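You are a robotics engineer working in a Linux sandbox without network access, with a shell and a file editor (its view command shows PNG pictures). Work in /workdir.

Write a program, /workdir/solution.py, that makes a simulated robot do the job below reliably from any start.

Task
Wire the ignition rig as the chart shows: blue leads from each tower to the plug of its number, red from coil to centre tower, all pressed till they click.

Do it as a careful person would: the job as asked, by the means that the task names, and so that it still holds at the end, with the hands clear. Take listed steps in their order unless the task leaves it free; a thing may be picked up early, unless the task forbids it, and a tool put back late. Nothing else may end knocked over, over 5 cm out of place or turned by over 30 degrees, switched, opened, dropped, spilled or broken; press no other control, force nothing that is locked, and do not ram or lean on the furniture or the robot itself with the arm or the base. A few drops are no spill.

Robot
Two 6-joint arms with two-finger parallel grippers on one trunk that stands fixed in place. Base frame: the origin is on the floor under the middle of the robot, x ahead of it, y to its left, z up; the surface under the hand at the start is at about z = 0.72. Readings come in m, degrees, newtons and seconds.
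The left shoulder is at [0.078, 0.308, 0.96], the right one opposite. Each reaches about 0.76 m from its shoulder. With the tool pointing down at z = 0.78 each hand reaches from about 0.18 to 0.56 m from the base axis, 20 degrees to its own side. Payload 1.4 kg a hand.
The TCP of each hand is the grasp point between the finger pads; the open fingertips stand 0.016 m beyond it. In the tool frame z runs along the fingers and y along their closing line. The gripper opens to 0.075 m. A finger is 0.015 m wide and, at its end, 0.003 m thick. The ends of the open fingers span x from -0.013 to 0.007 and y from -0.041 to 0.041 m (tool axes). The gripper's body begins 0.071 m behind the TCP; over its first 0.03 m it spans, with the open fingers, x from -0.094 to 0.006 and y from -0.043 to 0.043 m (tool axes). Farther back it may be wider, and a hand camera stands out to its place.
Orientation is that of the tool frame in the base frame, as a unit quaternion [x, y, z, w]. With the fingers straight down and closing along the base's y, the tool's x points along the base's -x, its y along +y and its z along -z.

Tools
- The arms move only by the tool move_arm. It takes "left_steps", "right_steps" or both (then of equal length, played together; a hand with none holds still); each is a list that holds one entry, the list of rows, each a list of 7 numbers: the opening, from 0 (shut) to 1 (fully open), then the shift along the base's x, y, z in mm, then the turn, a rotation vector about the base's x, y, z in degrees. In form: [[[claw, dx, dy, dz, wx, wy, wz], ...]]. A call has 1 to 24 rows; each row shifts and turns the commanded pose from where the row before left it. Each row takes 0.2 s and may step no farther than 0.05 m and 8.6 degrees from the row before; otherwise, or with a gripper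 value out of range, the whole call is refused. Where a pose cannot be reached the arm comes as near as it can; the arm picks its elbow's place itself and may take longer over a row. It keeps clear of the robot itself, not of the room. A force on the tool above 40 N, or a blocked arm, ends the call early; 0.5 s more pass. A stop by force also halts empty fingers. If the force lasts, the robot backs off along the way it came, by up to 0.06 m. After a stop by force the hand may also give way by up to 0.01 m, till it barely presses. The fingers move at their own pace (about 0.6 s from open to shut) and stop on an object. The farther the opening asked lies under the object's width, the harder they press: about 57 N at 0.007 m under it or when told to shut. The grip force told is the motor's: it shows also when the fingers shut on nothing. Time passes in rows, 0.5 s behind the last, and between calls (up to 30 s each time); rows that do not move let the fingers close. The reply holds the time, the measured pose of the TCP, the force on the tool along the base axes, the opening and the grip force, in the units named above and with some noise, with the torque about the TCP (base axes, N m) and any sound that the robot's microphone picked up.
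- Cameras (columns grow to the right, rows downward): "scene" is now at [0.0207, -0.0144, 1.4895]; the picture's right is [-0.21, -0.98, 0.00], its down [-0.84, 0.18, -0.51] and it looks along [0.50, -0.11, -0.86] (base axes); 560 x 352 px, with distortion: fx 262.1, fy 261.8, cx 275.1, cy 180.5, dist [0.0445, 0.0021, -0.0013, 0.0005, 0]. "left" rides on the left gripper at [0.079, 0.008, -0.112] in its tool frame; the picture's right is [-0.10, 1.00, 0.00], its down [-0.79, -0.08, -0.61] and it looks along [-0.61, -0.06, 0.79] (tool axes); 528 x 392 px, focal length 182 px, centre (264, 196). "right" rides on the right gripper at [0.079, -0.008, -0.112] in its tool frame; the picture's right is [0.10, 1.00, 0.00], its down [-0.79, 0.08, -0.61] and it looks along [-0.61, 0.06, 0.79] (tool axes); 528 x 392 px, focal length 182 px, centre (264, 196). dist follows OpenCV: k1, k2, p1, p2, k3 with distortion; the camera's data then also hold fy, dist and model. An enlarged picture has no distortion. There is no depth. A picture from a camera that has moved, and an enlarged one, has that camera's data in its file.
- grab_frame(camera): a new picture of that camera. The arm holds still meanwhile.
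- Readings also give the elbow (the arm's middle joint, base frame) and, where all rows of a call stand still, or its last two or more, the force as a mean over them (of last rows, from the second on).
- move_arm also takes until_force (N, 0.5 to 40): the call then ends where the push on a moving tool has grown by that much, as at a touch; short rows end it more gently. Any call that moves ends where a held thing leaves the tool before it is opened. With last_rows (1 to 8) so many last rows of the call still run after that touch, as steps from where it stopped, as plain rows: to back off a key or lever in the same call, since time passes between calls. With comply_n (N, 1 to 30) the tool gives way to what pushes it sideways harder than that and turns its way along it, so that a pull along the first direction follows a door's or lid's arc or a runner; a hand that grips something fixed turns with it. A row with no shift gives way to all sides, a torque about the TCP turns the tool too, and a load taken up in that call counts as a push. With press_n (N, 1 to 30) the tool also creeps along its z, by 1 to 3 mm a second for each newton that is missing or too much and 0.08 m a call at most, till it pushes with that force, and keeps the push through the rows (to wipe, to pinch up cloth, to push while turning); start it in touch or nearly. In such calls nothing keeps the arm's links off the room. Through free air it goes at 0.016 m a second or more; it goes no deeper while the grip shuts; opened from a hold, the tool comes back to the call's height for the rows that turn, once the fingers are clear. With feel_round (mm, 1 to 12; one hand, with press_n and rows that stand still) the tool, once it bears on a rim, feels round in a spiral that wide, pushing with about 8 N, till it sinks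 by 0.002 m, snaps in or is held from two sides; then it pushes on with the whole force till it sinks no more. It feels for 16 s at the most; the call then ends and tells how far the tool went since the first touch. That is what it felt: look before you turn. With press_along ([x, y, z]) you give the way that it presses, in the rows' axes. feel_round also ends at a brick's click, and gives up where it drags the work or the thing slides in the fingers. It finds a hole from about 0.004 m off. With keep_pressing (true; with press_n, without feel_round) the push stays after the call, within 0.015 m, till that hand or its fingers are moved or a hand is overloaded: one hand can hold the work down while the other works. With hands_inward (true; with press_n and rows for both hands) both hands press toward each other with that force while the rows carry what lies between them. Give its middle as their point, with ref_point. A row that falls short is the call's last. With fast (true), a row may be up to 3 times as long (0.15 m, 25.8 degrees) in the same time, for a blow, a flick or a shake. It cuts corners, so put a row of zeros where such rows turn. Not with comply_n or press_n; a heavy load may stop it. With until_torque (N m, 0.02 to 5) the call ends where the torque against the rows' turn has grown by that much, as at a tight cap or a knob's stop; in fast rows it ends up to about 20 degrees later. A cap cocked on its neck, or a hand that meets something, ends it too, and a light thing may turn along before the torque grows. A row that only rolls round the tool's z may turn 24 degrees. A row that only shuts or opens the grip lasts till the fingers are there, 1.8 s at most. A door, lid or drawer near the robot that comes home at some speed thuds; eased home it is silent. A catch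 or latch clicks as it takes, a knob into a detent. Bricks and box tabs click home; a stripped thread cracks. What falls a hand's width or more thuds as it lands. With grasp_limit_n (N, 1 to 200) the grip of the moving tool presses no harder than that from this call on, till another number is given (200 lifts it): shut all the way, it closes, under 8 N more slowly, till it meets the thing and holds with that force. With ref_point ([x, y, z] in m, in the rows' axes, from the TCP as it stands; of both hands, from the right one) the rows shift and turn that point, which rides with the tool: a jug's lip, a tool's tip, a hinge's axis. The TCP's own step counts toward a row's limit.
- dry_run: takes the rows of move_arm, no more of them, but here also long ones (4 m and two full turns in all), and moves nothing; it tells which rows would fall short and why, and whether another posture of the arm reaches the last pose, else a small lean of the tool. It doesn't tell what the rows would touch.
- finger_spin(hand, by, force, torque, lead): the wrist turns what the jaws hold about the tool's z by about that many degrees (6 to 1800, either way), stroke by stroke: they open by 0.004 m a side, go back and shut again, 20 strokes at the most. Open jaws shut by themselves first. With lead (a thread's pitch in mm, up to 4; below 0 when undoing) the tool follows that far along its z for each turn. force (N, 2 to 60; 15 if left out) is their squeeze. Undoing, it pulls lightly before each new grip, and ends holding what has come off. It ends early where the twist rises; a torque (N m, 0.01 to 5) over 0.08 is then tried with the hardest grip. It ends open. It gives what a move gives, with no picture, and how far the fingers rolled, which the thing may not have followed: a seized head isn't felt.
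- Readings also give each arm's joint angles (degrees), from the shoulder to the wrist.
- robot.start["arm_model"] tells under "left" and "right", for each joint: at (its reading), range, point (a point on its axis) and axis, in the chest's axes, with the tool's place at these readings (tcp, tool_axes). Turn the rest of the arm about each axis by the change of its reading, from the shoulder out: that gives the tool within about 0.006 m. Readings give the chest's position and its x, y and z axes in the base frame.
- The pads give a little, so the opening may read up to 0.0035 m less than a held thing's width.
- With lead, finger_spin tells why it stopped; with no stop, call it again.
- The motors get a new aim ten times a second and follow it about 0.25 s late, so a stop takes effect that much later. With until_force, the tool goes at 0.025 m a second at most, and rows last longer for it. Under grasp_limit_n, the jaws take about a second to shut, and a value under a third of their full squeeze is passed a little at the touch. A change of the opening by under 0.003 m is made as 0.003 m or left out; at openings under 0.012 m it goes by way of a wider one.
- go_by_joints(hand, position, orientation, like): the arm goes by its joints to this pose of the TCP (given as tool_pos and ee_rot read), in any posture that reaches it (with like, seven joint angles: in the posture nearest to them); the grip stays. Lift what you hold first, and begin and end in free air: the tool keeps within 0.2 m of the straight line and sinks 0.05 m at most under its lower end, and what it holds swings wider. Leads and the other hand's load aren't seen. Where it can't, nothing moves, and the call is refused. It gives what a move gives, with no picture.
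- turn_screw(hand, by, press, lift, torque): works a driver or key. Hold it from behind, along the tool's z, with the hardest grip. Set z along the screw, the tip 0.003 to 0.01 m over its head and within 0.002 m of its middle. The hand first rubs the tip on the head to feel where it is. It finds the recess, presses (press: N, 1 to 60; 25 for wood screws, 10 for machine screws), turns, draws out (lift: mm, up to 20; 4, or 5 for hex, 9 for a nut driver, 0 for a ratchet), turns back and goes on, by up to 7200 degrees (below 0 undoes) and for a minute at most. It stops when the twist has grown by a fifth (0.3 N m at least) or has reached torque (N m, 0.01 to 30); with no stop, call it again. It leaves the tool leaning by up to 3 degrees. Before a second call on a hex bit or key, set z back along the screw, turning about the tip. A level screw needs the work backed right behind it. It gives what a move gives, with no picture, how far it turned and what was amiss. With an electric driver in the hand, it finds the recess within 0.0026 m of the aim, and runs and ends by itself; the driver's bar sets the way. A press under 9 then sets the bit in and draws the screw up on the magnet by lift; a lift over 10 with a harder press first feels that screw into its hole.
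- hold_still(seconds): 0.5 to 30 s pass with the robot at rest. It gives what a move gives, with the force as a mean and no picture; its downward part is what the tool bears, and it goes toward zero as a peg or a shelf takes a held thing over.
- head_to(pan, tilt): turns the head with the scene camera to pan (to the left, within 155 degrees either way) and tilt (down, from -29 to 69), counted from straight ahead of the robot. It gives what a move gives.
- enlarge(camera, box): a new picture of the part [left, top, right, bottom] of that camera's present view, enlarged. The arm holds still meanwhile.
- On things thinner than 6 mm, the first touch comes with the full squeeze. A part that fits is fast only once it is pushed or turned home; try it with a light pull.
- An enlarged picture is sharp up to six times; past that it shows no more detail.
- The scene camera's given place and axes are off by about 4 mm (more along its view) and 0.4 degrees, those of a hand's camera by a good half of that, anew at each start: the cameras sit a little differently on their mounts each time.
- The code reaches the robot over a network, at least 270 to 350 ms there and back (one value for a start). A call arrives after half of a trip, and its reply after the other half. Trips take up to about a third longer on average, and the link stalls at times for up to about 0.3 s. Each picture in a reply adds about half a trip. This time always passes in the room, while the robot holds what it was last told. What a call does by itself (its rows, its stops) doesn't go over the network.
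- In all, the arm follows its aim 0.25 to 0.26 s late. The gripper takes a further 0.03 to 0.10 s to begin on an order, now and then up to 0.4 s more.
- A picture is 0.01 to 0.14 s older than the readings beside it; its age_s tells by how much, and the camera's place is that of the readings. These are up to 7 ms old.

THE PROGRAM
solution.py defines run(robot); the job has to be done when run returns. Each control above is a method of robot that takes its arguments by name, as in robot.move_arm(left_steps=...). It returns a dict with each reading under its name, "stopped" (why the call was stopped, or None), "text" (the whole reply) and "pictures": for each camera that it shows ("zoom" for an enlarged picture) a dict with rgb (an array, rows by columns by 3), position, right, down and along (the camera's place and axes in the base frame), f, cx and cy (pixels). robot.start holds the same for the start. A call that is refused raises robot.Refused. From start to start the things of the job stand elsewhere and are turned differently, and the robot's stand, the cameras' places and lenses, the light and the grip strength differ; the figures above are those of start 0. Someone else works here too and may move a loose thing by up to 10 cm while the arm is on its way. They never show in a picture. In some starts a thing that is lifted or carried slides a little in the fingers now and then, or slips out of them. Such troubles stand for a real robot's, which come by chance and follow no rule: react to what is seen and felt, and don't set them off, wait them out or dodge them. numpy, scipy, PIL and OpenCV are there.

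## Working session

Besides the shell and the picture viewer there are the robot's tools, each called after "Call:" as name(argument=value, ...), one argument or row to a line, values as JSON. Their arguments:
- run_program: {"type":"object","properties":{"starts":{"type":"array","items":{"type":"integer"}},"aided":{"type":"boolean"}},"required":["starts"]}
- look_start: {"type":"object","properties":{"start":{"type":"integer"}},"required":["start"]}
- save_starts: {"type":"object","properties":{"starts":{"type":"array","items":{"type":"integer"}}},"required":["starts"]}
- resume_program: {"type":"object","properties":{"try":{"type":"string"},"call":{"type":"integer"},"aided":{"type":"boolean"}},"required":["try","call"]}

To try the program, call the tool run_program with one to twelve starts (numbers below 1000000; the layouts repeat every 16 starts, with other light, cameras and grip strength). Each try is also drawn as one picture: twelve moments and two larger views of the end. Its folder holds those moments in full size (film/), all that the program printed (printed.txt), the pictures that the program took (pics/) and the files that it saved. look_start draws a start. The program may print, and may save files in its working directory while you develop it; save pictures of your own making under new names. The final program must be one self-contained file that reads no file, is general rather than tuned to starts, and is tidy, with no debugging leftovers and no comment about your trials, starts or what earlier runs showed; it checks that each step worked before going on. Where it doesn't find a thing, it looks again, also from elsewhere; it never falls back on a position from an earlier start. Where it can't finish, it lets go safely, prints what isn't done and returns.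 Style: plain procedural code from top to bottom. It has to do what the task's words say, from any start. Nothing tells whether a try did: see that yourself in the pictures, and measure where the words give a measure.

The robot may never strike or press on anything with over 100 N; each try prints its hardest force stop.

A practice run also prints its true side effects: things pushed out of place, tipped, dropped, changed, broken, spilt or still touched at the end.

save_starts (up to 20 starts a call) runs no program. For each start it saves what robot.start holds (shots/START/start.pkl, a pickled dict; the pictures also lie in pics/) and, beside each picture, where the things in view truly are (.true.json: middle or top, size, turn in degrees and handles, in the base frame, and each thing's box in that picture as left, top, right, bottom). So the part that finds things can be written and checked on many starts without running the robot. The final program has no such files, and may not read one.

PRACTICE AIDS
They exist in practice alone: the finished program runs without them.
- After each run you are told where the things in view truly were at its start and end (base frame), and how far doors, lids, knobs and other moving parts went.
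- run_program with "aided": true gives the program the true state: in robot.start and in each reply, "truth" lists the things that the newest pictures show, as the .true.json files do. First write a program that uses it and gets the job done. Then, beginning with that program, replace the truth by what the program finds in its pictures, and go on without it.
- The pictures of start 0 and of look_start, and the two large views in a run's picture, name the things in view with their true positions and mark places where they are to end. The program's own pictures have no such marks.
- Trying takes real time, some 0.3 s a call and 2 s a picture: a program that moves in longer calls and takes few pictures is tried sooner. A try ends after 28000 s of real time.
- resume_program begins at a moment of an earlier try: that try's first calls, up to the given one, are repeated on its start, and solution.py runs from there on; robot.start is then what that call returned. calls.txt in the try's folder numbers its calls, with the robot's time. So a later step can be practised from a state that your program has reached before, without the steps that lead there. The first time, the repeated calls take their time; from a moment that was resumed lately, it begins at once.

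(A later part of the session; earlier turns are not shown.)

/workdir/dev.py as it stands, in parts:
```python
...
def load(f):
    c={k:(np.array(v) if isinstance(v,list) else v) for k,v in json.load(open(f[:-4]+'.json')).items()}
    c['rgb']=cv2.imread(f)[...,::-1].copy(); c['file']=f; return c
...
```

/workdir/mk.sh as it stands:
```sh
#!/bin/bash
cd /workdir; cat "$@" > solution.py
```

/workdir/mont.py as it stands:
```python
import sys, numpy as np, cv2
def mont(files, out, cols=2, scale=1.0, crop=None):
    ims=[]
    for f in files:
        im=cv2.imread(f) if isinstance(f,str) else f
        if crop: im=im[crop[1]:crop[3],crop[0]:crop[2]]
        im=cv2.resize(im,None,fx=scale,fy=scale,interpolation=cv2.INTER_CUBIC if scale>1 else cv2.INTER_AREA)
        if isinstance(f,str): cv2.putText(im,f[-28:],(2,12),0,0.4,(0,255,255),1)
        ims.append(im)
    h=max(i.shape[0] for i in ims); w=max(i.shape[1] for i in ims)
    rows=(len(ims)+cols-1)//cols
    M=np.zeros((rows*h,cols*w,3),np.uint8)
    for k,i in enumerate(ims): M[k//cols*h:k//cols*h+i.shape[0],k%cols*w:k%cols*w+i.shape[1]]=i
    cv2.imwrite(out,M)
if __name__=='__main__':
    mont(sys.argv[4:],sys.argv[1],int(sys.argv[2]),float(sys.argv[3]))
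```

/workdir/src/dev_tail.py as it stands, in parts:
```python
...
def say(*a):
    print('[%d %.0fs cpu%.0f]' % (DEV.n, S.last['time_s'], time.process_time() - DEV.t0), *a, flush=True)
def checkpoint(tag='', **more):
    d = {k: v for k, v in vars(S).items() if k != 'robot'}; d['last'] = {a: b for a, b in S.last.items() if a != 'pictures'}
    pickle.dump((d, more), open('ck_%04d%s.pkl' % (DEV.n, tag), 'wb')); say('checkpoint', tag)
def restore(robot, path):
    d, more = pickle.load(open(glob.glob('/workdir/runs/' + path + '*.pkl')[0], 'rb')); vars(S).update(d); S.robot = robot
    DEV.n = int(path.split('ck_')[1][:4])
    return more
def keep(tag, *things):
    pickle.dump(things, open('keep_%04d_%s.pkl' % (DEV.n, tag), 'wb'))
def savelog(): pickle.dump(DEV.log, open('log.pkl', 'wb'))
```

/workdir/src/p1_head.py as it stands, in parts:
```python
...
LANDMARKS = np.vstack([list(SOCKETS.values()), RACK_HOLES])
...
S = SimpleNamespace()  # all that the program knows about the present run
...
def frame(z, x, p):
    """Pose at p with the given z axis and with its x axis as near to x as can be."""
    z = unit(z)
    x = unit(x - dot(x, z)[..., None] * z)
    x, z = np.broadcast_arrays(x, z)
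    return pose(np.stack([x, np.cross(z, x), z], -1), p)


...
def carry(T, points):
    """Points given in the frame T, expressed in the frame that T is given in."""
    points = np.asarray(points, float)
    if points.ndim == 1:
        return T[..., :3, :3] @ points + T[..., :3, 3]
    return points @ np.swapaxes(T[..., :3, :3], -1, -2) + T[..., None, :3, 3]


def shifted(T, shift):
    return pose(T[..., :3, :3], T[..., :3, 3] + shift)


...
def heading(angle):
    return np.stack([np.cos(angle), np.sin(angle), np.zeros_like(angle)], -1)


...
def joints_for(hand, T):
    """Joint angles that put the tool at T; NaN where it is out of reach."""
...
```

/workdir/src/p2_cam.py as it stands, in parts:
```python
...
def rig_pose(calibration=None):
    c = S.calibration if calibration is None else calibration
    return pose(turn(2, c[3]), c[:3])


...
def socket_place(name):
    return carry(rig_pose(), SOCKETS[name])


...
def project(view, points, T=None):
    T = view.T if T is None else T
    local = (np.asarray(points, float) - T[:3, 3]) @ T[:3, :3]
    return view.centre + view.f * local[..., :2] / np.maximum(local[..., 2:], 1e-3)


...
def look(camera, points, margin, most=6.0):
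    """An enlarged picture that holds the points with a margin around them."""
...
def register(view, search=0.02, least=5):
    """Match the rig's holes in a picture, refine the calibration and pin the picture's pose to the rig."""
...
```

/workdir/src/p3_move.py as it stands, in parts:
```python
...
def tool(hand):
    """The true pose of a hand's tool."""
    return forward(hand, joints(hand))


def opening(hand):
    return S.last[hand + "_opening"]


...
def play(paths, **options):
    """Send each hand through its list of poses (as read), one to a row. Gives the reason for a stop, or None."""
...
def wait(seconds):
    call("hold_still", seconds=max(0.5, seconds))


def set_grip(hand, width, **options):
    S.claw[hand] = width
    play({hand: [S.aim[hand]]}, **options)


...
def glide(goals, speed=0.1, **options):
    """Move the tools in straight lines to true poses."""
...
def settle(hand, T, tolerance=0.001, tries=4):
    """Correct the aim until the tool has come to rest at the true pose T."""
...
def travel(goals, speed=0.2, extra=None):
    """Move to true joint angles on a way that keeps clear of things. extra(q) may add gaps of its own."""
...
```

Call:
run_program(
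  starts=[1,0,4,7],
)

```text
start 1: the program ran to its end; ended at 214 s after 128 calls; force stops 0; side effects: none; picture: runs/007_start1/film.png
truly, at the start (base frame, m): blue ignition lead middle [0.426, 0.066, 0.738]; black boot middle [0.273, 0.055, 0.746], turned -90.0 degrees; black boot middle [0.579, 0.055, 0.746], turned 90.0 degrees; blue ignition lead middle [0.515, 0.145, 0.74]; black boot middle [0.364, 0.112, 0.728], turned -160.0 degrees; black boot middle [0.633, 0.112, 0.728], turned 65.0 degrees; blue ignition lead middle [0.483, 0.061, 0.731]; black boot middle [0.387, 0.044, 0.729], turned -121.0 degrees; black boot middle [0.53, 0.014, 0.73], turned 45.0 degrees; blue ignition lead middle [0.496, -0.284, 0.725]; black boot middle [0.353, -0.352, 0.728], turned 9.0 degrees; black boot middle [0.601, -0.253, 0.728], turned -84.0 degrees; blue ignition lead middle [0.427, -0.456, 0.734]; black boot middle [0.309, -0.43, 0.728], turned -61.0 degrees; blue ignition lead middle [0.395, -0.35, 0.729]; black boot middle [0.253, -0.434, 0.728], turned -49.0 degrees
truly, at the end (base frame, m): blue ignition lead middle [0.426, 0.066, 0.738]; black boot middle [0.273, 0.055, 0.746], turned -90.0 degrees; black boot middle [0.579, 0.055, 0.746], turned 90.0 degrees; blue ignition lead middle [0.515, 0.145, 0.74]; black boot middle [0.364, 0.112, 0.728], turned -160.0 degrees; black boot middle [0.633, 0.112, 0.728], turned 65.0 degrees; blue ignition lead middle [0.483, 0.061, 0.731]; black boot middle [0.387, 0.044, 0.729], turned -121.0 degrees; black boot middle [0.53, 0.014, 0.73], turned 45.0 degrees; blue ignition lead middle [0.496, -0.284, 0.725]; black boot middle [0.353, -0.352, 0.728], turned 9.0 degrees; black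 boot middle [0.601, -0.253, 0.728], turned -84.0 degrees; blue ignition lead middle [0.427, -0.456, 0.734]; black boot middle [0.309, -0.43, 0.728], turned -61.0 degrees; black boot middle [0.503, -0.376, 0.727], turned -62.0 degrees; blue ignition lead middle [0.395, -0.35, 0.729]
True
[8 7s cpu0] True [ 0.3739 -0.1306 -0.0019  0.0048 -0.     -0.0017 -0.0065  0.0008  0.0022 -0.0014]
[25 51s cpu1] True [ 0.5237  0.2244 -0.5165 -1.7577  1.4014  3.0873] [-0.9676 -1.4262  0.1333] [0.6391 0.4906 0.6534]
[59 125s cpu1] True [-1.0703  0.416  -0.2818 -0.4453 -0.7346 -2.9929] [ 0.4145 -0.3139 -3.5611] [0.6256 0.5857 0.591 ]
[69 139s cpu1] checkpoint 
wait (array([-0.9, -0.3, -1.1]), array([-0.5,  0.1, -0.7]))
wait (array([-0.8, -0.6, -1.2]), array([-0.5,  0.1, -0.5]))
wait (array([-0.8, -0.6, -1.1]), array([-0.5,  0.1, -0.5]))
wait (array([-0.7, -0.7, -1.1]), array([-0.5,  0.1, -0.5]))
[3, 0, 0] [-0.2 -2.1 -0.5] [-0.6 -0.1 -0.4] | [-0.3 -2.  -0.5] | [-0.1 -2.  -0.4]
[-1, 0, 0] [ 0.7 -1.8 -0.3] [-0.6 -0.1 -0.4] | [ 0.6 -1.7 -0.3] | [ 0.6 -1.6 -0.4]
[0, 1, 0] [ 0.5 -2.6 -0.4] [-0.6  0.  -0.4] | [ 0.5 -2.6 -0.4] | [ 0.4 -2.6 -0.6]
[0, -2, 0] [ 0.3 -0.9 -0.7] [-0.6  0.  -0.4] | [ 0.1 -1.1 -0.7] | [ 0.1 -1.1 -0.7]
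[0, 0, -10] [-1.9  0.2  1.4] [-0.1  0.6 -0.4] | [-1.2  0.3  0.6] | [-1.3  0.4  0.5]
[0.5, 0.5, 0] [-1.8 -0.1  0.5] [-0.3  0.6 -0.4] | [-1.8 -0.1  0.4] | [-1.9 -0.1  0.4]
[-30, 20, 0] [-3.5  0.3 -1. ] [ 0.2  1.1 -0.3] | [-2.5 -0.3 -1.3] | [-2.6 -0.3 -1.3]
[0, 0, 2] [-2.2 -0.  -2.3] [-0.   0.7 -0.3] | [-2.1 -0.2 -2.1] | [-2.  -0.3 -2. ]
[30, 0, 0] [ 0.8 -2.8  0.3] True 3 [-0.3  0.2 -0.2] [-0.4  0.3 -0.2]
[-1, 0, 0] [-0.3  0.  -0.6] True 4 [-0.2  0.   0.4] [-0.3  0.1  0.3]
[0, 1, 0] [-0.9  0.5 -0.4] True 4 [0.1 0.1 0. ] [ 0.2 -0.   0.1]
[0, -2, 0] [-0.7  0.8  0.1] True 2 [-0.1  0.1  0.1] [0.  0.  0.1]
[0, 0, -10] [-1.8  0.7  3. ] True 1 [-0.3 -0.1 -0.2] [ 0.  -0.3 -0.6]
[0.5, 0.5, 0] [-0.4 -0.1 -0.6] True 4 [-0.3 -0.2 -0.2] [-0.4 -0.2 -0.2]

start 0: the program ran to its end; ended at 213 s after 124 calls; force stops 0; side effects: none; picture: runs/007_start0/film.png
truly, at the start (base frame, m): blue ignition lead middle [0.459, 0.083, 0.751]; black boot middle [0.393, 0.079, 0.731], turned -73.0 degrees; black boot middle [0.549, 0.088, 0.727], turned -96.0 degrees; blue ignition lead middle [0.484, 0.154, 0.73]; black boot middle [0.384, 0.166, 0.728], turned 104.0 degrees; black boot middle [0.573, 0.143, 0.728], turned 17.0 degrees; blue ignition lead middle [0.533, 0.12, 0.747]; black boot middle [0.404, 0.13, 0.738], turned -51.0 degrees; black boot middle [0.674, 0.146, 0.73], turned 87.0 degrees; blue ignition lead middle [0.564, -0.359, 0.736]; black boot middle [0.403, -0.362, 0.728], turned -56.0 degrees; black boot middle [0.687, -0.31, 0.728], turned 87.0 degrees; blue ignition lead middle [0.527, -0.369, 0.736]; black boot middle [0.468, -0.448, 0.729], turned -61.0 degrees; black boot middle [0.587, -0.297, 0.729], turned 138.0 degrees; blue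 ignition lead middle [0.534, -0.38, 0.732]
truly, at the end (base frame, m): blue ignition lead middle [0.459, 0.083, 0.751]; black boot middle [0.393, 0.079, 0.731], turned -73.0 degrees; black boot middle [0.549, 0.088, 0.727], turned -96.0 degrees; blue ignition lead middle [0.484, 0.154, 0.73]; black boot middle [0.384, 0.166, 0.728], turned 104.0 degrees; blue ignition lead middle [0.533, 0.12, 0.747]; black boot middle [0.404, 0.13, 0.738], turned -51.0 degrees; blue ignition lead middle [0.564, -0.359, 0.736]; black boot middle [0.403, -0.362, 0.728], turned -56.0 degrees; black boot middle [0.687, -0.31, 0.728], turned 87.0 degrees; blue ignition lead middle [0.527, -0.369, 0.736]; black boot middle [0.468, -0.448, 0.729], turned -61.0 degrees; black boot middle [0.587, -0.297, 0.729], turned 138.0 degrees; blue ignition lead middle [0.534, -0.38, 0.732]; black boot middle [0.396, -0.427, 0.728], turned 73.0 degrees; black boot middle [0.684, -0.378, 0.729], turned -76.0 degrees
True
[8 7s cpu0] True [ 0.4248 -0.1361 -0.0009 -0.0039 -0.     -0.0009 -0.003   0.      0.0008 -0.0006]
[27 61s cpu1] True [-0.0554  0.5233 -0.0611  2.3649 -0.0076  0.8599] [-1.3845 -2.071   1.7765] [0.6366 0.4736 0.6139]
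[56 122s cpu1] True [ 0.7788 -0.1194  0.5921  0.5377  1.6733 -1.9931] [ 0.775  -2.475   2.5588] [0.6536 0.4915 0.6641]
[67 140s cpu1] checkpoint 
wait (array([ 0.7, -0.6,  0.6]), array([-0.4, -0.3, -0.5]))
wait (array([ 0.4, -0.4,  0.4]), array([-0.3, -0.1, -0.4]))
wait (array([ 0.4, -0.5,  0.5]), array([-0.3, -0.1, -0.4]))
wait (array([ 0.5, -0.5,  0.5]), array([-0.3, -0.1, -0.4]))
[3, 0, 0] [ 0.5 -1.5  0.7] [-0.3 -0.1 -0.2] | [ 0.8 -1.6  0.7] | [ 0.8 -1.6  0.8]
[-1, 0, 0] [ 0.3 -1.2 -0. ] [-0.2  0.1 -0.2] | [ 0.2 -1.2 -0. ] | [ 0.2 -1.1 -0.1]
[0, 1, 0] [ 0.5 -1.5  0. ] [-0.1  0.1 -0.2] | [ 0.4 -1.5  0. ] | [ 0.4 -1.5  0. ]
[0, -2, 0] [ 0.  -0.3  0. ] [-0.1  0.1 -0.2] | [ 0.1 -0.3 -0. ] | [ 0.1 -0.3  0.1]
[0, 0, -10] [-1.4  0.6  3.2] [ 0.2  0.4 -0.3] | [-0.8  0.   2.8] | [-0.8  0.1  2.7]
[0.5, 0.5, 0] [-1.  -0.2  2.5] [-0.1  0.2 -0.2] | [-1.1 -0.2  2.4] | [-1.1 -0.1  2.3]
[-30, 20, 0] [-2.9  0.6  0.3] [ 0.4  1.  -0. ] | [-1.9 -0.  -0.9] | [-1.8 -0.1 -0.8]
[0, 0, 2] [-0.5 -0.2 -1.6] [ 0.   0.4 -0.1] | [-0.4 -0.2 -1.6] | [-0.3 -0.3 -1.4]
[30, 0, 0] [ 1.7 -1.8  0.5] True 3 [-0.3 -0.2  0.2] [-0.4 -0.1  0.1]
[-1, 0, 0] [ 0.9 -0.8  0.2] False 4 [ 0.3 -0.4  1.2] [ 0.7 -0.2  1.2]
[0, 1, 0] [-1.2 -0.  -0.3] True 3 [0.3 0.2 0. ] [0.3 0.3 0. ]
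[0, -2, 0] [0.2 0.5 0.5] True 4 [-0.4  0.1  0.2] [-0.3  0.3  0.1]
[0, 0, -10] [-1.2  0.   2.9] True 1 [ 0.4  0.2 -0. ] [ 0.6  0.1 -0.1]
[0.5, 0.5, 0] [-0.  -0.5  0.4] True 1 [-0.   0.2  0.2] [-0.2  0.   0.1]

start 4: the program ran to its end; ended at 209 s after 126 calls; force stops 0; side effects: none; picture: runs/007_start4/film.png
truly, at the start (base frame, m): blue ignition lead middle [0.286, 0.362, 0.736]; black boot middle [0.238, 0.328, 0.728], turned 99.0 degrees; black boot middle [0.324, 0.452, 0.728], turned -143.0 degrees; blue ignition lead middle [0.456, 0.395, 0.752]; black boot middle [0.347, 0.394, 0.728], turned 42.0 degrees; black boot middle [0.442, 0.382, 0.732], turned 32.0 degrees; blue ignition lead middle [0.256, 0.479, 0.727]; black boot middle [0.19, 0.334, 0.73], turned -44.0 degrees; black boot middle [0.316, 0.621, 0.735], turned -23.0 degrees; blue ignition lead middle [0.613, 0.167, 0.725]; black boot middle [0.53, 0.028, 0.729], turned 121.0 degrees; black boot middle [0.65, 0.277, 0.728], turned -23.0 degrees; blue ignition lead middle [0.581, 0.093, 0.726]; black boot middle [0.551, -0.015, 0.728], turned -169.0 degrees; black boot middle [0.617, 0.225, 0.729], turned -120.0 degrees; blue ignition lead middle [0.675, 0.017, 0.718]
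truly, at the end (base frame, m): blue ignition lead middle [0.286, 0.362, 0.736]; black boot middle [0.238, 0.328, 0.728], turned 99.0 degrees; black boot middle [0.324, 0.452, 0.728], turned -143.0 degrees; blue ignition lead middle [0.456, 0.395, 0.752]; black boot middle [0.347, 0.394, 0.728], turned 42.0 degrees; black boot middle [0.442, 0.382, 0.732], turned 32.0 degrees; blue ignition lead middle [0.256, 0.479, 0.727]; black boot middle [0.19, 0.334, 0.73], turned -44.0 degrees; black boot middle [0.316, 0.621, 0.735], turned -23.0 degrees; blue ignition lead middle [0.613, 0.167, 0.725]; black boot middle [0.53, 0.028, 0.729], turned 121.0 degrees; black boot middle [0.65, 0.277, 0.728], turned -23.0 degrees; blue ignition lead middle [0.581, 0.093, 0.726]; black boot middle [0.551, -0.015, 0.728], turned -169.0 degrees; black boot middle [0.617, 0.225, 0.729], turned -120.0 degrees; blue ignition lead middle [0.675, 0.017, 0.718]
True
[8 7s cpu0] True [ 0.3896  0.2062  0.0002  0.7886  0.      0.0003  0.0008  0.0048 -0.0053  0.0035]
[28 59s cpu1] True [-0.1654 -0.5565  0.2926 -1.6592 -0.4347  1.6959] [-0.9484 -1.284  -0.6709] [0.6265 0.6068 0.6214]
[58 120s cpu1] True [-0.4224  0.043   0.175  -0.69   -0.325   1.8601] [ 1.1154 -2.171   3.0457] [0.6108 0.5302 0.5324]
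[69 136s cpu1] checkpoint 
wait (array([0.9, 1.5, 0.5]), array([-0.3, -0. , -0.5]))
wait (array([0.9, 1.2, 0.5]), array([-0.3, -0. , -0.2]))
wait (array([0.9, 1.2, 0.4]), array([-0.3, -0. , -0.2]))
wait (array([0.9, 1.2, 0.4]), array([-0.3, -0. , -0.2]))
[3, 0, 0] [-0.7  0.6  0.2] [-0.3 -0.  -0.2] | [-0.5  0.4  0.1] | [-0.4  0.4  0.1]
[-1, 0, 0] [0.4 0.2 0.3] [-0.3 -0.2 -0.2] | [0.3 0.3 0.2] | [0.2 0.3 0.2]
[0, 1, 0] [ 0.2 -0.7  0.2] [-0.3 -0.  -0.2] | [ 0.1 -0.6  0.1] | [ 0.1 -0.6  0.1]
[0, -2, 0] [-0.2  0.7  0. ] [-0.3 -0.  -0.2] | [-0.3  0.4  0. ] | [-0.3  0.4  0. ]
[0, 0, -10] [-1.4  1.   2. ] [ 0.   0.3 -0.2] | [-0.3  0.3  1.4] | [-0.3  0.4  1.4]
[0.5, 0.5, 0] [-0.9 -0.1  1.3] [-0.2  0.1 -0.1] | [-0.9 -0.1  1.2] | [-0.4  0.4  1.1]
[-30, 20, 0] [-2.   1.1  0.5] [ 0.1  0.8 -0. ] | [-1.   0.5  0.1] | [-1.   0.5  0.1]
[0, 0, 2] [-1.3  0.1 -1.6] [ 0.   0.4 -0.1] | [-1.2  0.  -1.5] | [-1.1  0.  -1.4]
[30, 0, 0] [ 1.2 -3.2 -0.1] False 4 [-0.4  0.6  0. ] [-0.3  0.6  0.2]
[-1, 0, 0] [-1.   0.1 -0.6] True 1 [ 0.1  0.3 -0.3] [ 0.2  0.2 -0.3]
[0, 1, 0] [-1.3  0.5  0. ] True 3 [-0.3 -0.3 -0.1] [-0.6 -0.2 -0.3]
[0, -2, 0] [0.3 1.  0.6] False 4 [-2.4  1.  -2.1] [-2.2  0.9 -2.2]
[0, 0, -10] [-0.9  1.   1.6] True 4 [-0.2 -0.2 -0.3] [ 0.  -0.2 -0.4]
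[0.5, 0.5, 0] [ 0.1 -0.4 -0. ] True 0 [ 0.1 -0.4 -0. ] [ 0.2 -0.5  0.1]

start 7: the program ran to its end; ended at 234 s after 135 calls; force stops 0; side effects: none; picture: runs/007_start7/film.png
truly, at the start (base frame, m): blue ignition lead middle [0.576, 0.05, 0.737]; black boot middle [0.46, 0.062, 0.728], turned 83.0 degrees; black boot middle [0.615, 0.093, 0.727], turned -31.0 degrees; blue ignition lead middle [0.625, 0.091, 0.736]; black boot middle [0.462, 0.102, 0.728], turned -63.0 degrees; black boot middle [0.736, 0.104, 0.73], turned 161.0 degrees; blue ignition lead middle [0.614, 0.15, 0.744]; black boot middle [0.453, 0.158, 0.74], turned -82.0 degrees; black boot middle [0.724, 0.173, 0.73], turned 100.0 degrees; blue ignition lead middle [0.56, -0.311, 0.725]; black boot middle [0.441, -0.352, 0.728], turned 100.0 degrees; black boot middle [0.702, -0.269, 0.728], turned -129.0 degrees; blue ignition lead middle [0.441, -0.382, 0.748]; black boot middle [0.293, -0.322, 0.72], turned 121.0 degrees; black boot middle [0.549, -0.442, 0.737], turned 114.0 degrees; blue ignition lead middle [0.616, -0.386, 0.736]
truly, at the end (base frame, m): blue ignition lead middle [0.576, 0.05, 0.737]; black boot middle [0.46, 0.062, 0.728], turned 83.0 degrees; black boot middle [0.615, 0.093, 0.727], turned -31.0 degrees; blue ignition lead middle [0.625, 0.091, 0.736]; black boot middle [0.462, 0.102, 0.728], turned -63.0 degrees; blue ignition lead middle [0.614, 0.15, 0.744]; black boot middle [0.453, 0.158, 0.74], turned -82.0 degrees; blue ignition lead middle [0.56, -0.311, 0.725]; black boot middle [0.441, -0.352, 0.728], turned 100.0 degrees; black boot middle [0.702, -0.269, 0.728], turned -129.0 degrees; blue ignition lead middle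 [0.441, -0.382, 0.748]; black boot middle [0.293, -0.322, 0.72], turned 121.0 degrees; black boot middle [0.549, -0.442, 0.737], turned 114.0 degrees; blue ignition lead middle [0.616, -0.386, 0.736]; black boot middle [0.461, -0.387, 0.727], turned -79.0 degrees; black boot middle [0.737, -0.373, 0.733], turned -157.0 degrees
True
[8 7s cpu0] True [ 0.4795 -0.1332 -0.0003 -0.0008  0.     -0.0003 -0.0009 -0.0027  0.0018 -0.0014]
[37 82s cpu1] True [-1.1187  0.278   0.0341  4.5167 -3.1493  1.9629] [ 1.0733 -1.1899 -1.6995] [0.6877 0.5479 0.6893]
[65 143s cpu1] True [ 0.4126 -0.4866  0.8591  0.4275  0.1614  1.0773] [-0.6805 -0.6496 -1.6209] [0.6487 0.4883 0.5188]
[75 158s cpu1] checkpoint 
wait (array([-1.1, -0.6,  1.8]), array([-0.6, -0.2, -0.7]))
wait (array([-1.3, -0.5,  1.6]), array([-0.6, -0.1, -0.7]))
wait (array([-1.4, -0.5,  1.5]), array([-0.6, -0.1, -0.7]))
wait (array([-1.6, -0.4,  1.4]), array([-0.6, -0.1, -0.7]))
[3, 0, 0] [-1.6 -1.   1.2] [-0.6 -0.2 -0.5] | [-1.4 -1.1  1. ] | [-1.3 -1.1  1.1]
[-1, 0, 0] [-0.9 -1.5  0.9] [-0.5  0.  -0.6] | [-1.4 -1.2  0.7] | [-1.3 -1.2  0.7]
[0, 1, 0] [-1.1 -2.1  0.5] [-0.5  0.2 -0.6] | [-1.1 -2.1  0.5] | [-1.1 -2.1  0.4]
[0, -2, 0] [-1.3 -0.8  0.7] [-0.5  0.2 -0.6] | [-1.4 -1.1  0.4] | [-1.3 -1.2  0.4]
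[0, 0, -10] [-3.3  0.3  2.6] [-0.2  0.7 -0.5] | [-2.3 -0.3  2. ] | [-2.4 -0.3  1.9]
[0.5, 0.5, 0] [-2.9 -0.7  0.8] [-0.2  0.6 -0.5] | [-2.8 -0.6  0.9] | [-2.8 -0.6  0.9]
[-30, 20, 0] [-4.   0.7 -0.3] [0.3 1.3 0. ] | [-2.4 -0.3 -0.9] | [-2.4 -0.2 -0.9]
[0, 0, 2] [-2.1 -0.6 -2.1] [-0.1  0.8  0. ] | [-2.  -0.6 -2. ] | [-1.9 -0.7 -1.9]
[30, 0, 0] [ 0.9 -2.4  0.7] False 4 [-0.3  1.7 -0.7] [-0.4  1.9 -0.8]
[-1, 0, 0] [-0.3  0.2 -0.7] True 4 [-0.  -0.4  0.1] [ 0.1 -0.5  0.2]
[0, 1, 0] [-1.2  0.1 -0.9] False 4 [ 0.9 -0.7  0.9] [ 1.  -0.7  1.1]
[0, -2, 0] [-0.3  0.   0.4] True 2 [-0.3  0.2 -0. ] [-0.2  0.1 -0. ]
[0, 0, -10] [-2.4  1.2  1.8] True 1 [-0.1 -0.2  0.4] [-0.  -0.3  0.4]
[0.5, 0.5, 0] [-1.1 -0.4  0.4] False 4 [-0.   0.6 -0.1] [0.1 0.6 0. ]
```

```bash
cd /workdir && ls runs/007_start1 && cat > tip0.py <<'E'
import pickle,glob,sys,numpy as np,cv2
exec(open('src/p1_head.py').read()); exec(open('src/p2_cam.py').read())
ims=[]
for s in (1,0):
  for f in sorted(glob.glob(f'runs/007_start{s}/keep_*tip.pkl')):
    v,h,o,T,c=pickle.load(open(f,'rb'))
    im=v.rgb.copy()
    for sg in (1,-1):
        for p in ([0.007,sg*o/2,0.016],[-0.005,sg*o/2,0.016],[0.007,sg*o/2,0.0],[0.007,sg*o/2,-0.02],[0.007,sg*(o/2+.003),0.016]):
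            u=project(v,carry(T,p)); cv2.circle(im,(int(round(u[0])),int(round(u[1]))),2,(255,0,0),-1)
    print(f,h,o,v.rgb.shape,v.f)
    ims.append(cv2.resize(im,(528,392)))
M=np.vstack([np.hstack(ims[i:i+3]) for i in range(0,12,3)])
cv2.imwrite('v/a.png',M[...,::-1])
E
python3 tip0.py
```

```text
calls.txt
ck_0069.pkl
film
film.png
keep_0028_tip.pkl
keep_0031_tip.pkl
keep_0034_tip.pkl
keep_0062_tip.pkl
keep_0065_tip.pkl
keep_0068_tip.pkl
log.pkl
pics
printed.txt
solution.py
runs/007_start1/keep_0028_tip.pkl left 0.0699 (392, 528, 3) 773.5
runs/007_start1/keep_0031_tip.pkl left 0.03 (392, 528, 3) 1089.9
runs/007_start1/keep_0034_tip.pkl left 0.0 (392, 528, 3) 1089.9
runs/007_start1/keep_0062_tip.pkl right 0.0699 (392, 528, 3) 799.3
runs/007_start1/keep_0065_tip.pkl right 0.03 (392, 528, 3) 1078.9
runs/007_start1/keep_0068_tip.pkl right 0.0 (392, 528, 3) 1078.9
runs/007_start0/keep_0030_tip.pkl left 0.0698 (392, 528, 3) 765.7
runs/007_start0/keep_0033_tip.pkl left 0.0299 (392, 528, 3) 1089.9
runs/007_start0/keep_0036_tip.pkl left 0.0 (392, 528, 3) 1078.9
runs/007_start0/keep_0059_tip.pkl right 0.0698 (392, 528, 3) 757.5
runs/007_start0/keep_0062_tip.pkl right 0.0299 (392, 528, 3) 1078.9
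runs/007_start0/keep_0065_tip.pkl right 0.0 (392, 528, 3) 1089.9
```

View /workdir/v/a.png

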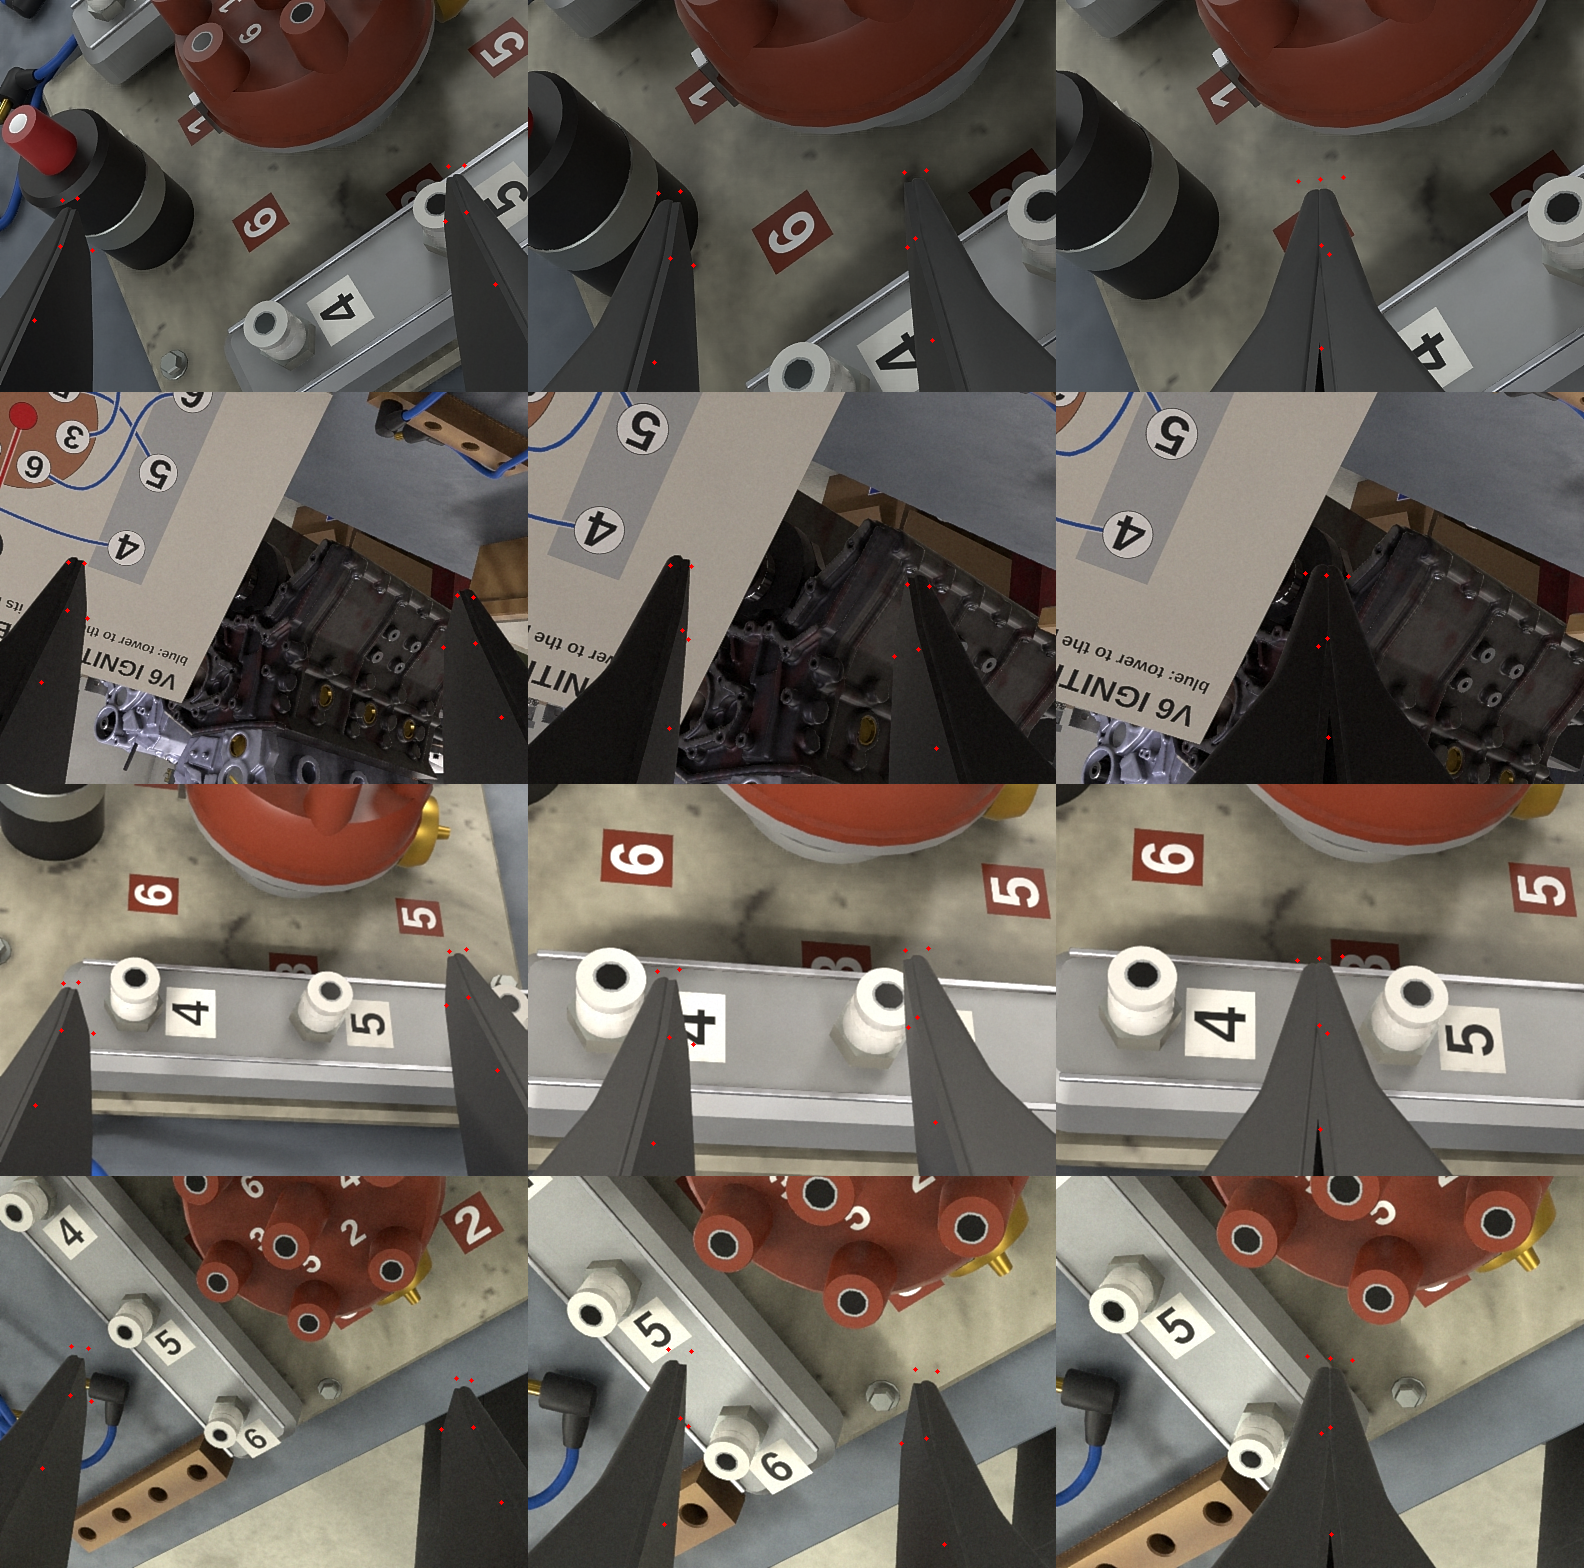

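```bash
cd /workdir; ls runs/007_start1/pics | head -30; python3 mont.py v/a.png 2 1.5 runs/007_start1/pics/00[5-8]*.png; cat runs/007_start1/calls.txt | head -12 | cut -c1-200
```

```text
000_left.json
000_left.png
000_right.json
000_right.png
000_scene.json
000_scene.png
003_scene.json
003_scene.png
004_zoom.json
004_zoom.png
006_scene.json
006_scene.png
007_zoom.json
007_zoom.png
008_zoom.json
008_zoom.png
012_zoom.json
012_zoom.png
016_zoom.json
016_zoom.png
022_zoom.json
022_zoom.png
025_zoom.json
025_zoom.png
032_zoom.json
032_zoom.png
035_zoom.json
035_zoom.png
039_zoom.json
039_zoom.png
1 2.9 s move_arm
2 4.2 s head_to
3 4.6 s grab_frame
4 5.1 s enlarge
5 6.6 s head_to
6 7.0 s grab_frame
7 7.5 s enlarge
8 8.1 s enlarge
9 13.9 s move_arm
10 15.2 s hold_still
11 15.6 s enlarge
12 20.8 s move_arm
```

View /workdir/v/a.png

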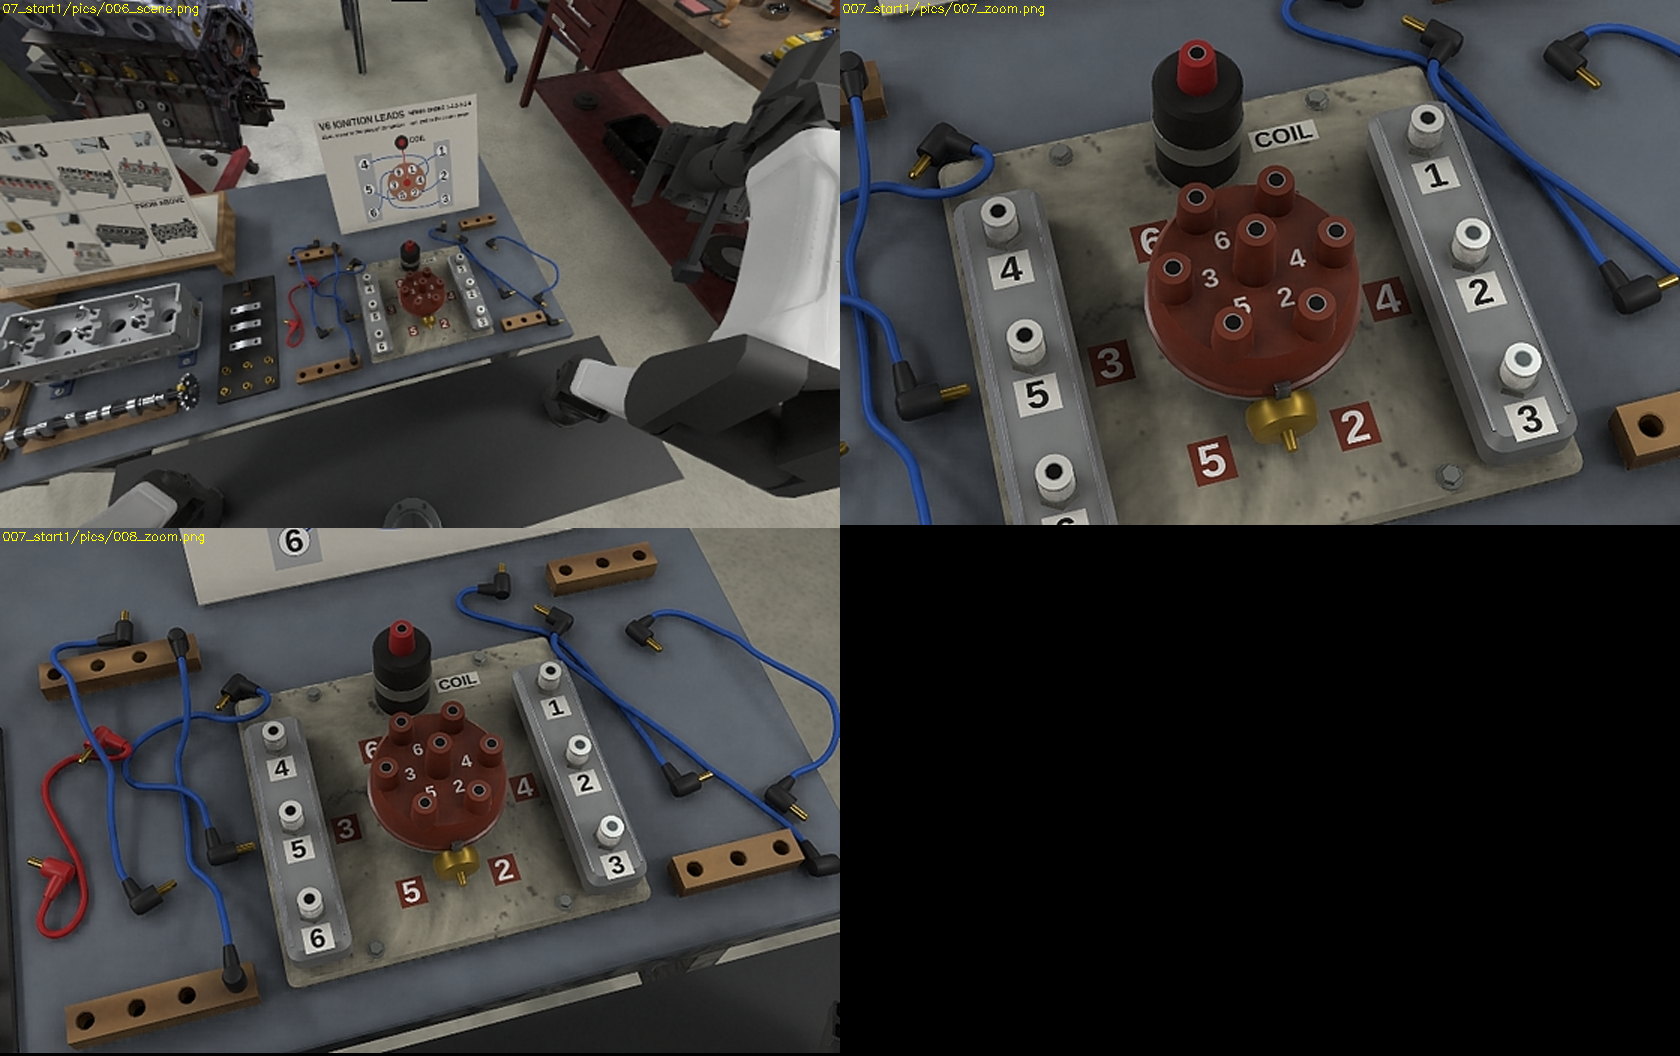

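```bash
cd /workdir && cat > src/e4.py <<'E'
def F(h): return np.array(S.last.get(h + '_mean force', S.last[h + '_force']))
def run(robot):
    restore(robot, '007_start1/ck_0069')
    h = 'left'
    hole = carry(rig_pose(), [-.109, .187, .742])
    def down(p, yaw=0.0): return frame([0, 0, -1], -heading(np.array(yaw)), p)
    S.claw[h] = 0.035
    T = down(hole + [0.002, 0, 0.07]); print(travel({h: joints_for(h, T)})); settle(h, T)
    look(h, hole + [0, 0, 0.015], 0.03)
    T = down(hole + [0.002, 0, 0.021]); glide({h: T}, 0.05); settle(h, T)
    look(h, hole + [0, 0, 0.015], 0.03)
    set_grip(h, 0.0); wait(0.5); say('grip', opening(h), S.last[h + '_grasp_force'], F(h))
    look(h, hole + [0, 0, 0.015], 0.03)
    T = shifted(T, [0, 0, 0.075]); glide({h: T}, 0.05); wait(0.5); say('lift', opening(h), F(h))
    look(h, tool(h)[:3, 3] - [0, 0, 0.015], 0.03)
    p = socket_place('plug 6')
    T = down(p + [0.002, 0, 0.021 + 0.016 + 0.008]); glide({h: T}, 0.05); settle(h, T, 0.0005)
    v = look(h, carry(rig_pose(), LANDMARKS[:14]), 0.02); print(register(v))
    p = socket_place('plug 6')
    T = down(p + [0.002, 0, 0.021 + 0.016 + 0.008]); glide({h: T}, 0.05); settle(h, T, 0.0005)
    v = look(h, p + [0, 0, 0.015], 0.03); keep('above', v, tool(h), p)
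    look('scene', p + [0, 0, 0.015], 0.03)
    checkpoint()
    for i in range(14):
        T = shifted(T, [0, 0, -0.002]); glide({h: T}, 0.05); wait(0.5)
        say('down', (tool(h)[:3, 3] - p) * 1000, (T[:3, 3] - p) * 1000, F(h), opening(h))
        if i % 3 == 2: look(h, p + [0, 0, 0.015], 0.03)
    checkpoint()
    print(S.last['text'])
    play({h: [S.aim[h]] * 10}, press_n=20); print(S.last['text'])
    say('press', (tool(h)[:3, 3] - p) * 1000, F(h)); look(h, p + [0, 0, 0.015], 0.03)
    play({h: [S.aim[h]] * 10}, press_n=30); print(S.last['text'])
    say('press', (tool(h)[:3, 3] - p) * 1000, F(h)); look(h, p + [0, 0, 0.015], 0.03)
    checkpoint()
    savelog()
E
./mk.sh src/p1_head.py src/p2_cam.py src/p3_move.py src/dev_tail.py src/e4.py
```

```text
(no output)
```

Call:
resume_program(
  try="007_start1",
  call=69,
)

```text
start 1: the program ran to its end; ended at 210 s after 60 calls; force stops 0; side effects: blue lead a is still touched; picture: runs/008_start1/film.png
truly, at the start (base frame, m): blue ignition lead middle [0.426, 0.066, 0.738]; black boot middle [0.273, 0.055, 0.746], turned -90.0 degrees; black boot middle [0.579, 0.055, 0.746], turned 90.0 degrees; blue ignition lead middle [0.515, 0.145, 0.74]; black boot middle [0.364, 0.112, 0.728], turned -160.0 degrees; black boot middle [0.633, 0.112, 0.728], turned 65.0 degrees; blue ignition lead middle [0.483, 0.061, 0.731]; black boot middle [0.387, 0.044, 0.729], turned -121.0 degrees; black boot middle [0.53, 0.014, 0.73], turned 45.0 degrees; blue ignition lead middle [0.496, -0.284, 0.725]; black boot middle [0.353, -0.352, 0.728], turned 9.0 degrees; black boot middle [0.601, -0.253, 0.728], turned -84.0 degrees; blue ignition lead middle [0.427, -0.456, 0.734]; black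 boot middle [0.309, -0.43, 0.728], turned -61.0 degrees; blue ignition lead middle [0.395, -0.35, 0.729]; black boot middle [0.253, -0.434, 0.728], turned -49.0 degrees
truly, at the end (base frame, m): blue ignition lead middle [0.434, 0.034, 0.754]; black boot middle [0.307, -0.012, 0.792], turned -89.0 degrees; black boot middle [0.576, 0.054, 0.746], turned 97.0 degrees; blue ignition lead middle [0.515, 0.144, 0.739]; black boot middle [0.364, 0.112, 0.729], turned -159.0 degrees; blue ignition lead middle [0.494, 0.04, 0.733]; black boot middle [0.39, 0.032, 0.733], turned 111.0 degrees; black boot middle [0.544, -0.003, 0.73], turned 11.0 degrees; blue ignition lead middle [0.496, -0.284, 0.725]; black boot middle [0.353, -0.352, 0.728], turned 9.0 degrees; black boot middle [0.601, -0.253, 0.728], turned -84.0 degrees; blue ignition lead middle [0.427, -0.456, 0.734]; black boot middle [0.309, -0.43, 0.728], turned -61.0 degrees; black boot middle [0.503, -0.376, 0.727], turned -62.0 degrees; blue ignition lead middle [0.395, -0.35, 0.729]; black boot middle [0.253, -0.434, 0.728], turned -49.0 degrees
, 0.0, 85.0, 54.2, 88.5, 44.1]
left_elbow: [0.198, 0.156, 1.154]
right_tool_pos: [0.2769, -0.4755, 1.0968]
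right_ee_rot: [0.341, 0.875, -0.113, 0.324]
right_force: [-0.3, 1.6, -1.1]
right_mean force: [0.1, 0.11, -0.2]
right_torque: [-0.06, -0.02, -0.06]
right_opening: 0.0748
right_grasp_force: 0.0
right_joint angles: [-38.9, -20.6, 0.0, 100.5, 60.0, 91.0, 3.4]
right_elbow: [0.003, -0.2541, 1.207]
chest position: [-0.0001, -0.0, 0.9599]
chest axes: [[1.0, 0.0, 0.0001], [0.0, 1.0, 0.0], [-0.0001, 0.0, 1.0]]
head pan, tilt: [-14.1, 58.7]
   [126] {'heard': 'snap'}
time_s: 205.9
left_tool_pos: [0.3043, -0.0047, 0.8064]
left_ee_rot: [0.017, 1.0, 0.003, -0.023]
left_force: [2.5, 0.9, 21.3]
left_mean force: [1.94, 0.77, 18.54]
left_torque: [0.17, -0.22, 0.02]
left_opening: 0.0154
left_grasp_force: 57.2
left_joint angles: [46.1, 43.3, 0.0, 85.7, 53.1, 88.4, 44.1]
left_elbow: [0.1991, 0.155, 1.1521]
right_tool_pos: [0.2769, -0.4755, 1.0968]
right_ee_rot: [0.341, 0.875, -0.113, 0.324]
right_force: [-0.2, -0.1, -0.6]
right_mean force: [0.16, 0.21, -0.42]
right_torque: [-0.03, -0.07, -0.09]
right_opening: 0.0748
right_grasp_force: 0.3
right_joint angles: [-38.9, -20.6, 0.0, 100.5, 60.0, 91.0, 3.4]
right_elbow: [0.003, -0.2541, 1.207]
left joints allow a turn about the tool's z of: [170.0, -70.0]
chest position: [-0.0001, -0.0, 0.9599]
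chest axes: [[1.0, 0.0, 0.0002], [0.0, 1.0, 0.0], [-0.0002, 0.0, 1.0]]
head pan, tilt: [-14.1, 58.7]
heard: snap
[126 206s cpu0] press [ 0.8936  0.2896 17.6453] [ 1.94  0.77 18.54]
time_s: 209.3
left_tool_pos: [0.3021, -0.0026, 0.8023]
left_ee_rot: [0.016, 0.999, 0.007, -0.028]
left_force: [2.5, 1.9, 28.0]
left_mean force: [4.07, 0.19, 28.02]
left_torque: [0.22, -0.33, 0.02]
left_opening: 0.0154
left_grasp_force: 57.9
left_joint angles: [46.1, 43.8, 0.0, 86.1, 53.0, 88.3, 44.2]
left_elbow: [0.2011, 0.1538, 1.1511]
right_tool_pos: [0.2769, -0.4754, 1.0968]
right_ee_rot: [0.342, 0.875, -0.112, 0.323]
right_force: [0.4, 0.8, 0.2]
right_mean force: [0.17, 0.01, -0.29]
right_torque: [-0.03, -0.02, -0.04]
right_opening: 0.0748
right_grasp_force: 0.0
right_joint angles: [-38.9, -20.6, 0.0, 100.5, 60.0, 91.0, 3.3]
right_elbow: [0.003, -0.2541, 1.207]
left joints allow a turn about the tool's z of: [170.0, -70.0]
chest position: [-0.0002, -0.0, 0.9599]
chest axes: [[1.0, 0.0, 0.0002], [0.0, 1.0, 0.0], [-0.0002, 0.0, 1.0]]
head pan, tilt: [-14.1, 58.7]
[128 209s cpu0] press [-1.2775  2.4394 13.402 ] [ 4.07  0.19 28.02]
[129 209s cpu0] checkpoint
```

```bash
cd /workdir && grep -v '^left\|^right\|^chest\|^head\|^time' runs/008_start1/printed.txt; ls runs/008_start1/pics/*.png | tail -14; python3 mont.py v/a.png 4 0.9 $(ls runs/008_start1/pics/*.png | tail -12)
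```

```text
True
[79 153s cpu0] grip 0.0154 57.9 [ 0.25 -0.91  2.04]
[82 157s cpu0] lift 0.0154 [ 1.59 -0.2  -3.85]
True
[93 167s cpu0] checkpoint 
[95 170s cpu0] down [ 0.9545  1.5452 43.748 ] [ 2.  0. 43.] [0.38 0.07 0.9 ] 0.0154
[97 173s cpu0] down [ 0.4527  1.44   42.3462] [ 2.  0. 41.] [ 0.61 -0.06  1.9 ] 0.0154
[99 175s cpu0] down [ 0.6583  1.5377 40.2532] [ 2.  0. 39.] [-0.44  0.52  2.21] 0.0154
[102 178s cpu0] down [ 0.6544  1.2301 38.7514] [ 2.  0. 37.] [-0.48  0.73  2.41] 0.0154
[104 180s cpu0] down [ 0.561   1.3263 36.6482] [ 2.  0. 35.] [-0.37  0.63  2.57] 0.0154
[106 183s cpu0] down [ 0.6593  1.1209 35.4466] [ 2.  0. 33.] [-0.33  0.6   2.51] 0.0154
[109 185s cpu0] down [ 0.4754  1.427  34.8569] [ 2.  0. 31.] [ 0.99 -0.45  6.42] 0.0154
[111 188s cpu0] down [ 0.3756  1.4262 34.5564] [ 2.  0. 29.] [ 2.73 -1.86  9.25] 0.0154
[113 190s cpu0] down [ 0.3662  1.3309 34.037 ] [ 2.  0. 27.] [ 3.25 -1.81 12.72] 0.0154
[116 193s cpu0] down [ 0.2601  0.9267 33.4475] [ 2.  0. 25.] [ 4.33 -1.24 15.83] 0.0154
[118 196s cpu0] down [ 0.6664  0.9353 32.8291] [ 2.  0. 23.] [-0.25  2.77 16.26] 0.0154
[120 198s cpu0] down [ 0.2663  0.725  32.2575] [ 2.  0. 21.] [ 4.41 -0.58 19.7 ] 0.0154
[123 201s cpu0] down [ 1.5693 -0.309  25.1765] [ 2.  0. 19.] [1.09 1.11 9.33] 0.0154
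[125 203s cpu0] down [ 1.4749 -0.1079 24.5753] [ 2.  0. 17.] [ 1.51  0.81 12.26] 0.0154
[125 203s cpu0] checkpoint 
   [126] {'heard': 'snap'}
heard: snap
[126 206s cpu0] press [ 0.8936  0.2896 17.6453] [ 1.94  0.77 18.54]
[128 209s cpu0] press [-1.2775  2.4394 13.402 ] [ 4.07  0.19 28.02]
[129 209s cpu0] checkpoint 
runs/008_start1/pics/094_zoom.png
runs/008_start1/pics/099_zoom.png
runs/008_start1/pics/102_zoom.png
runs/008_start1/pics/106_zoom.png
runs/008_start1/pics/113_zoom.png
runs/008_start1/pics/116_zoom.png
runs/008_start1/pics/117_zoom.png
runs/008_start1/pics/125_zoom.png
runs/008_start1/pics/132_zoom.png
runs/008_start1/pics/140_zoom.png
runs/008_start1/pics/148_zoom.png
runs/008_start1/pics/155_zoom.png
runs/008_start1/pics/157_zoom.png
```

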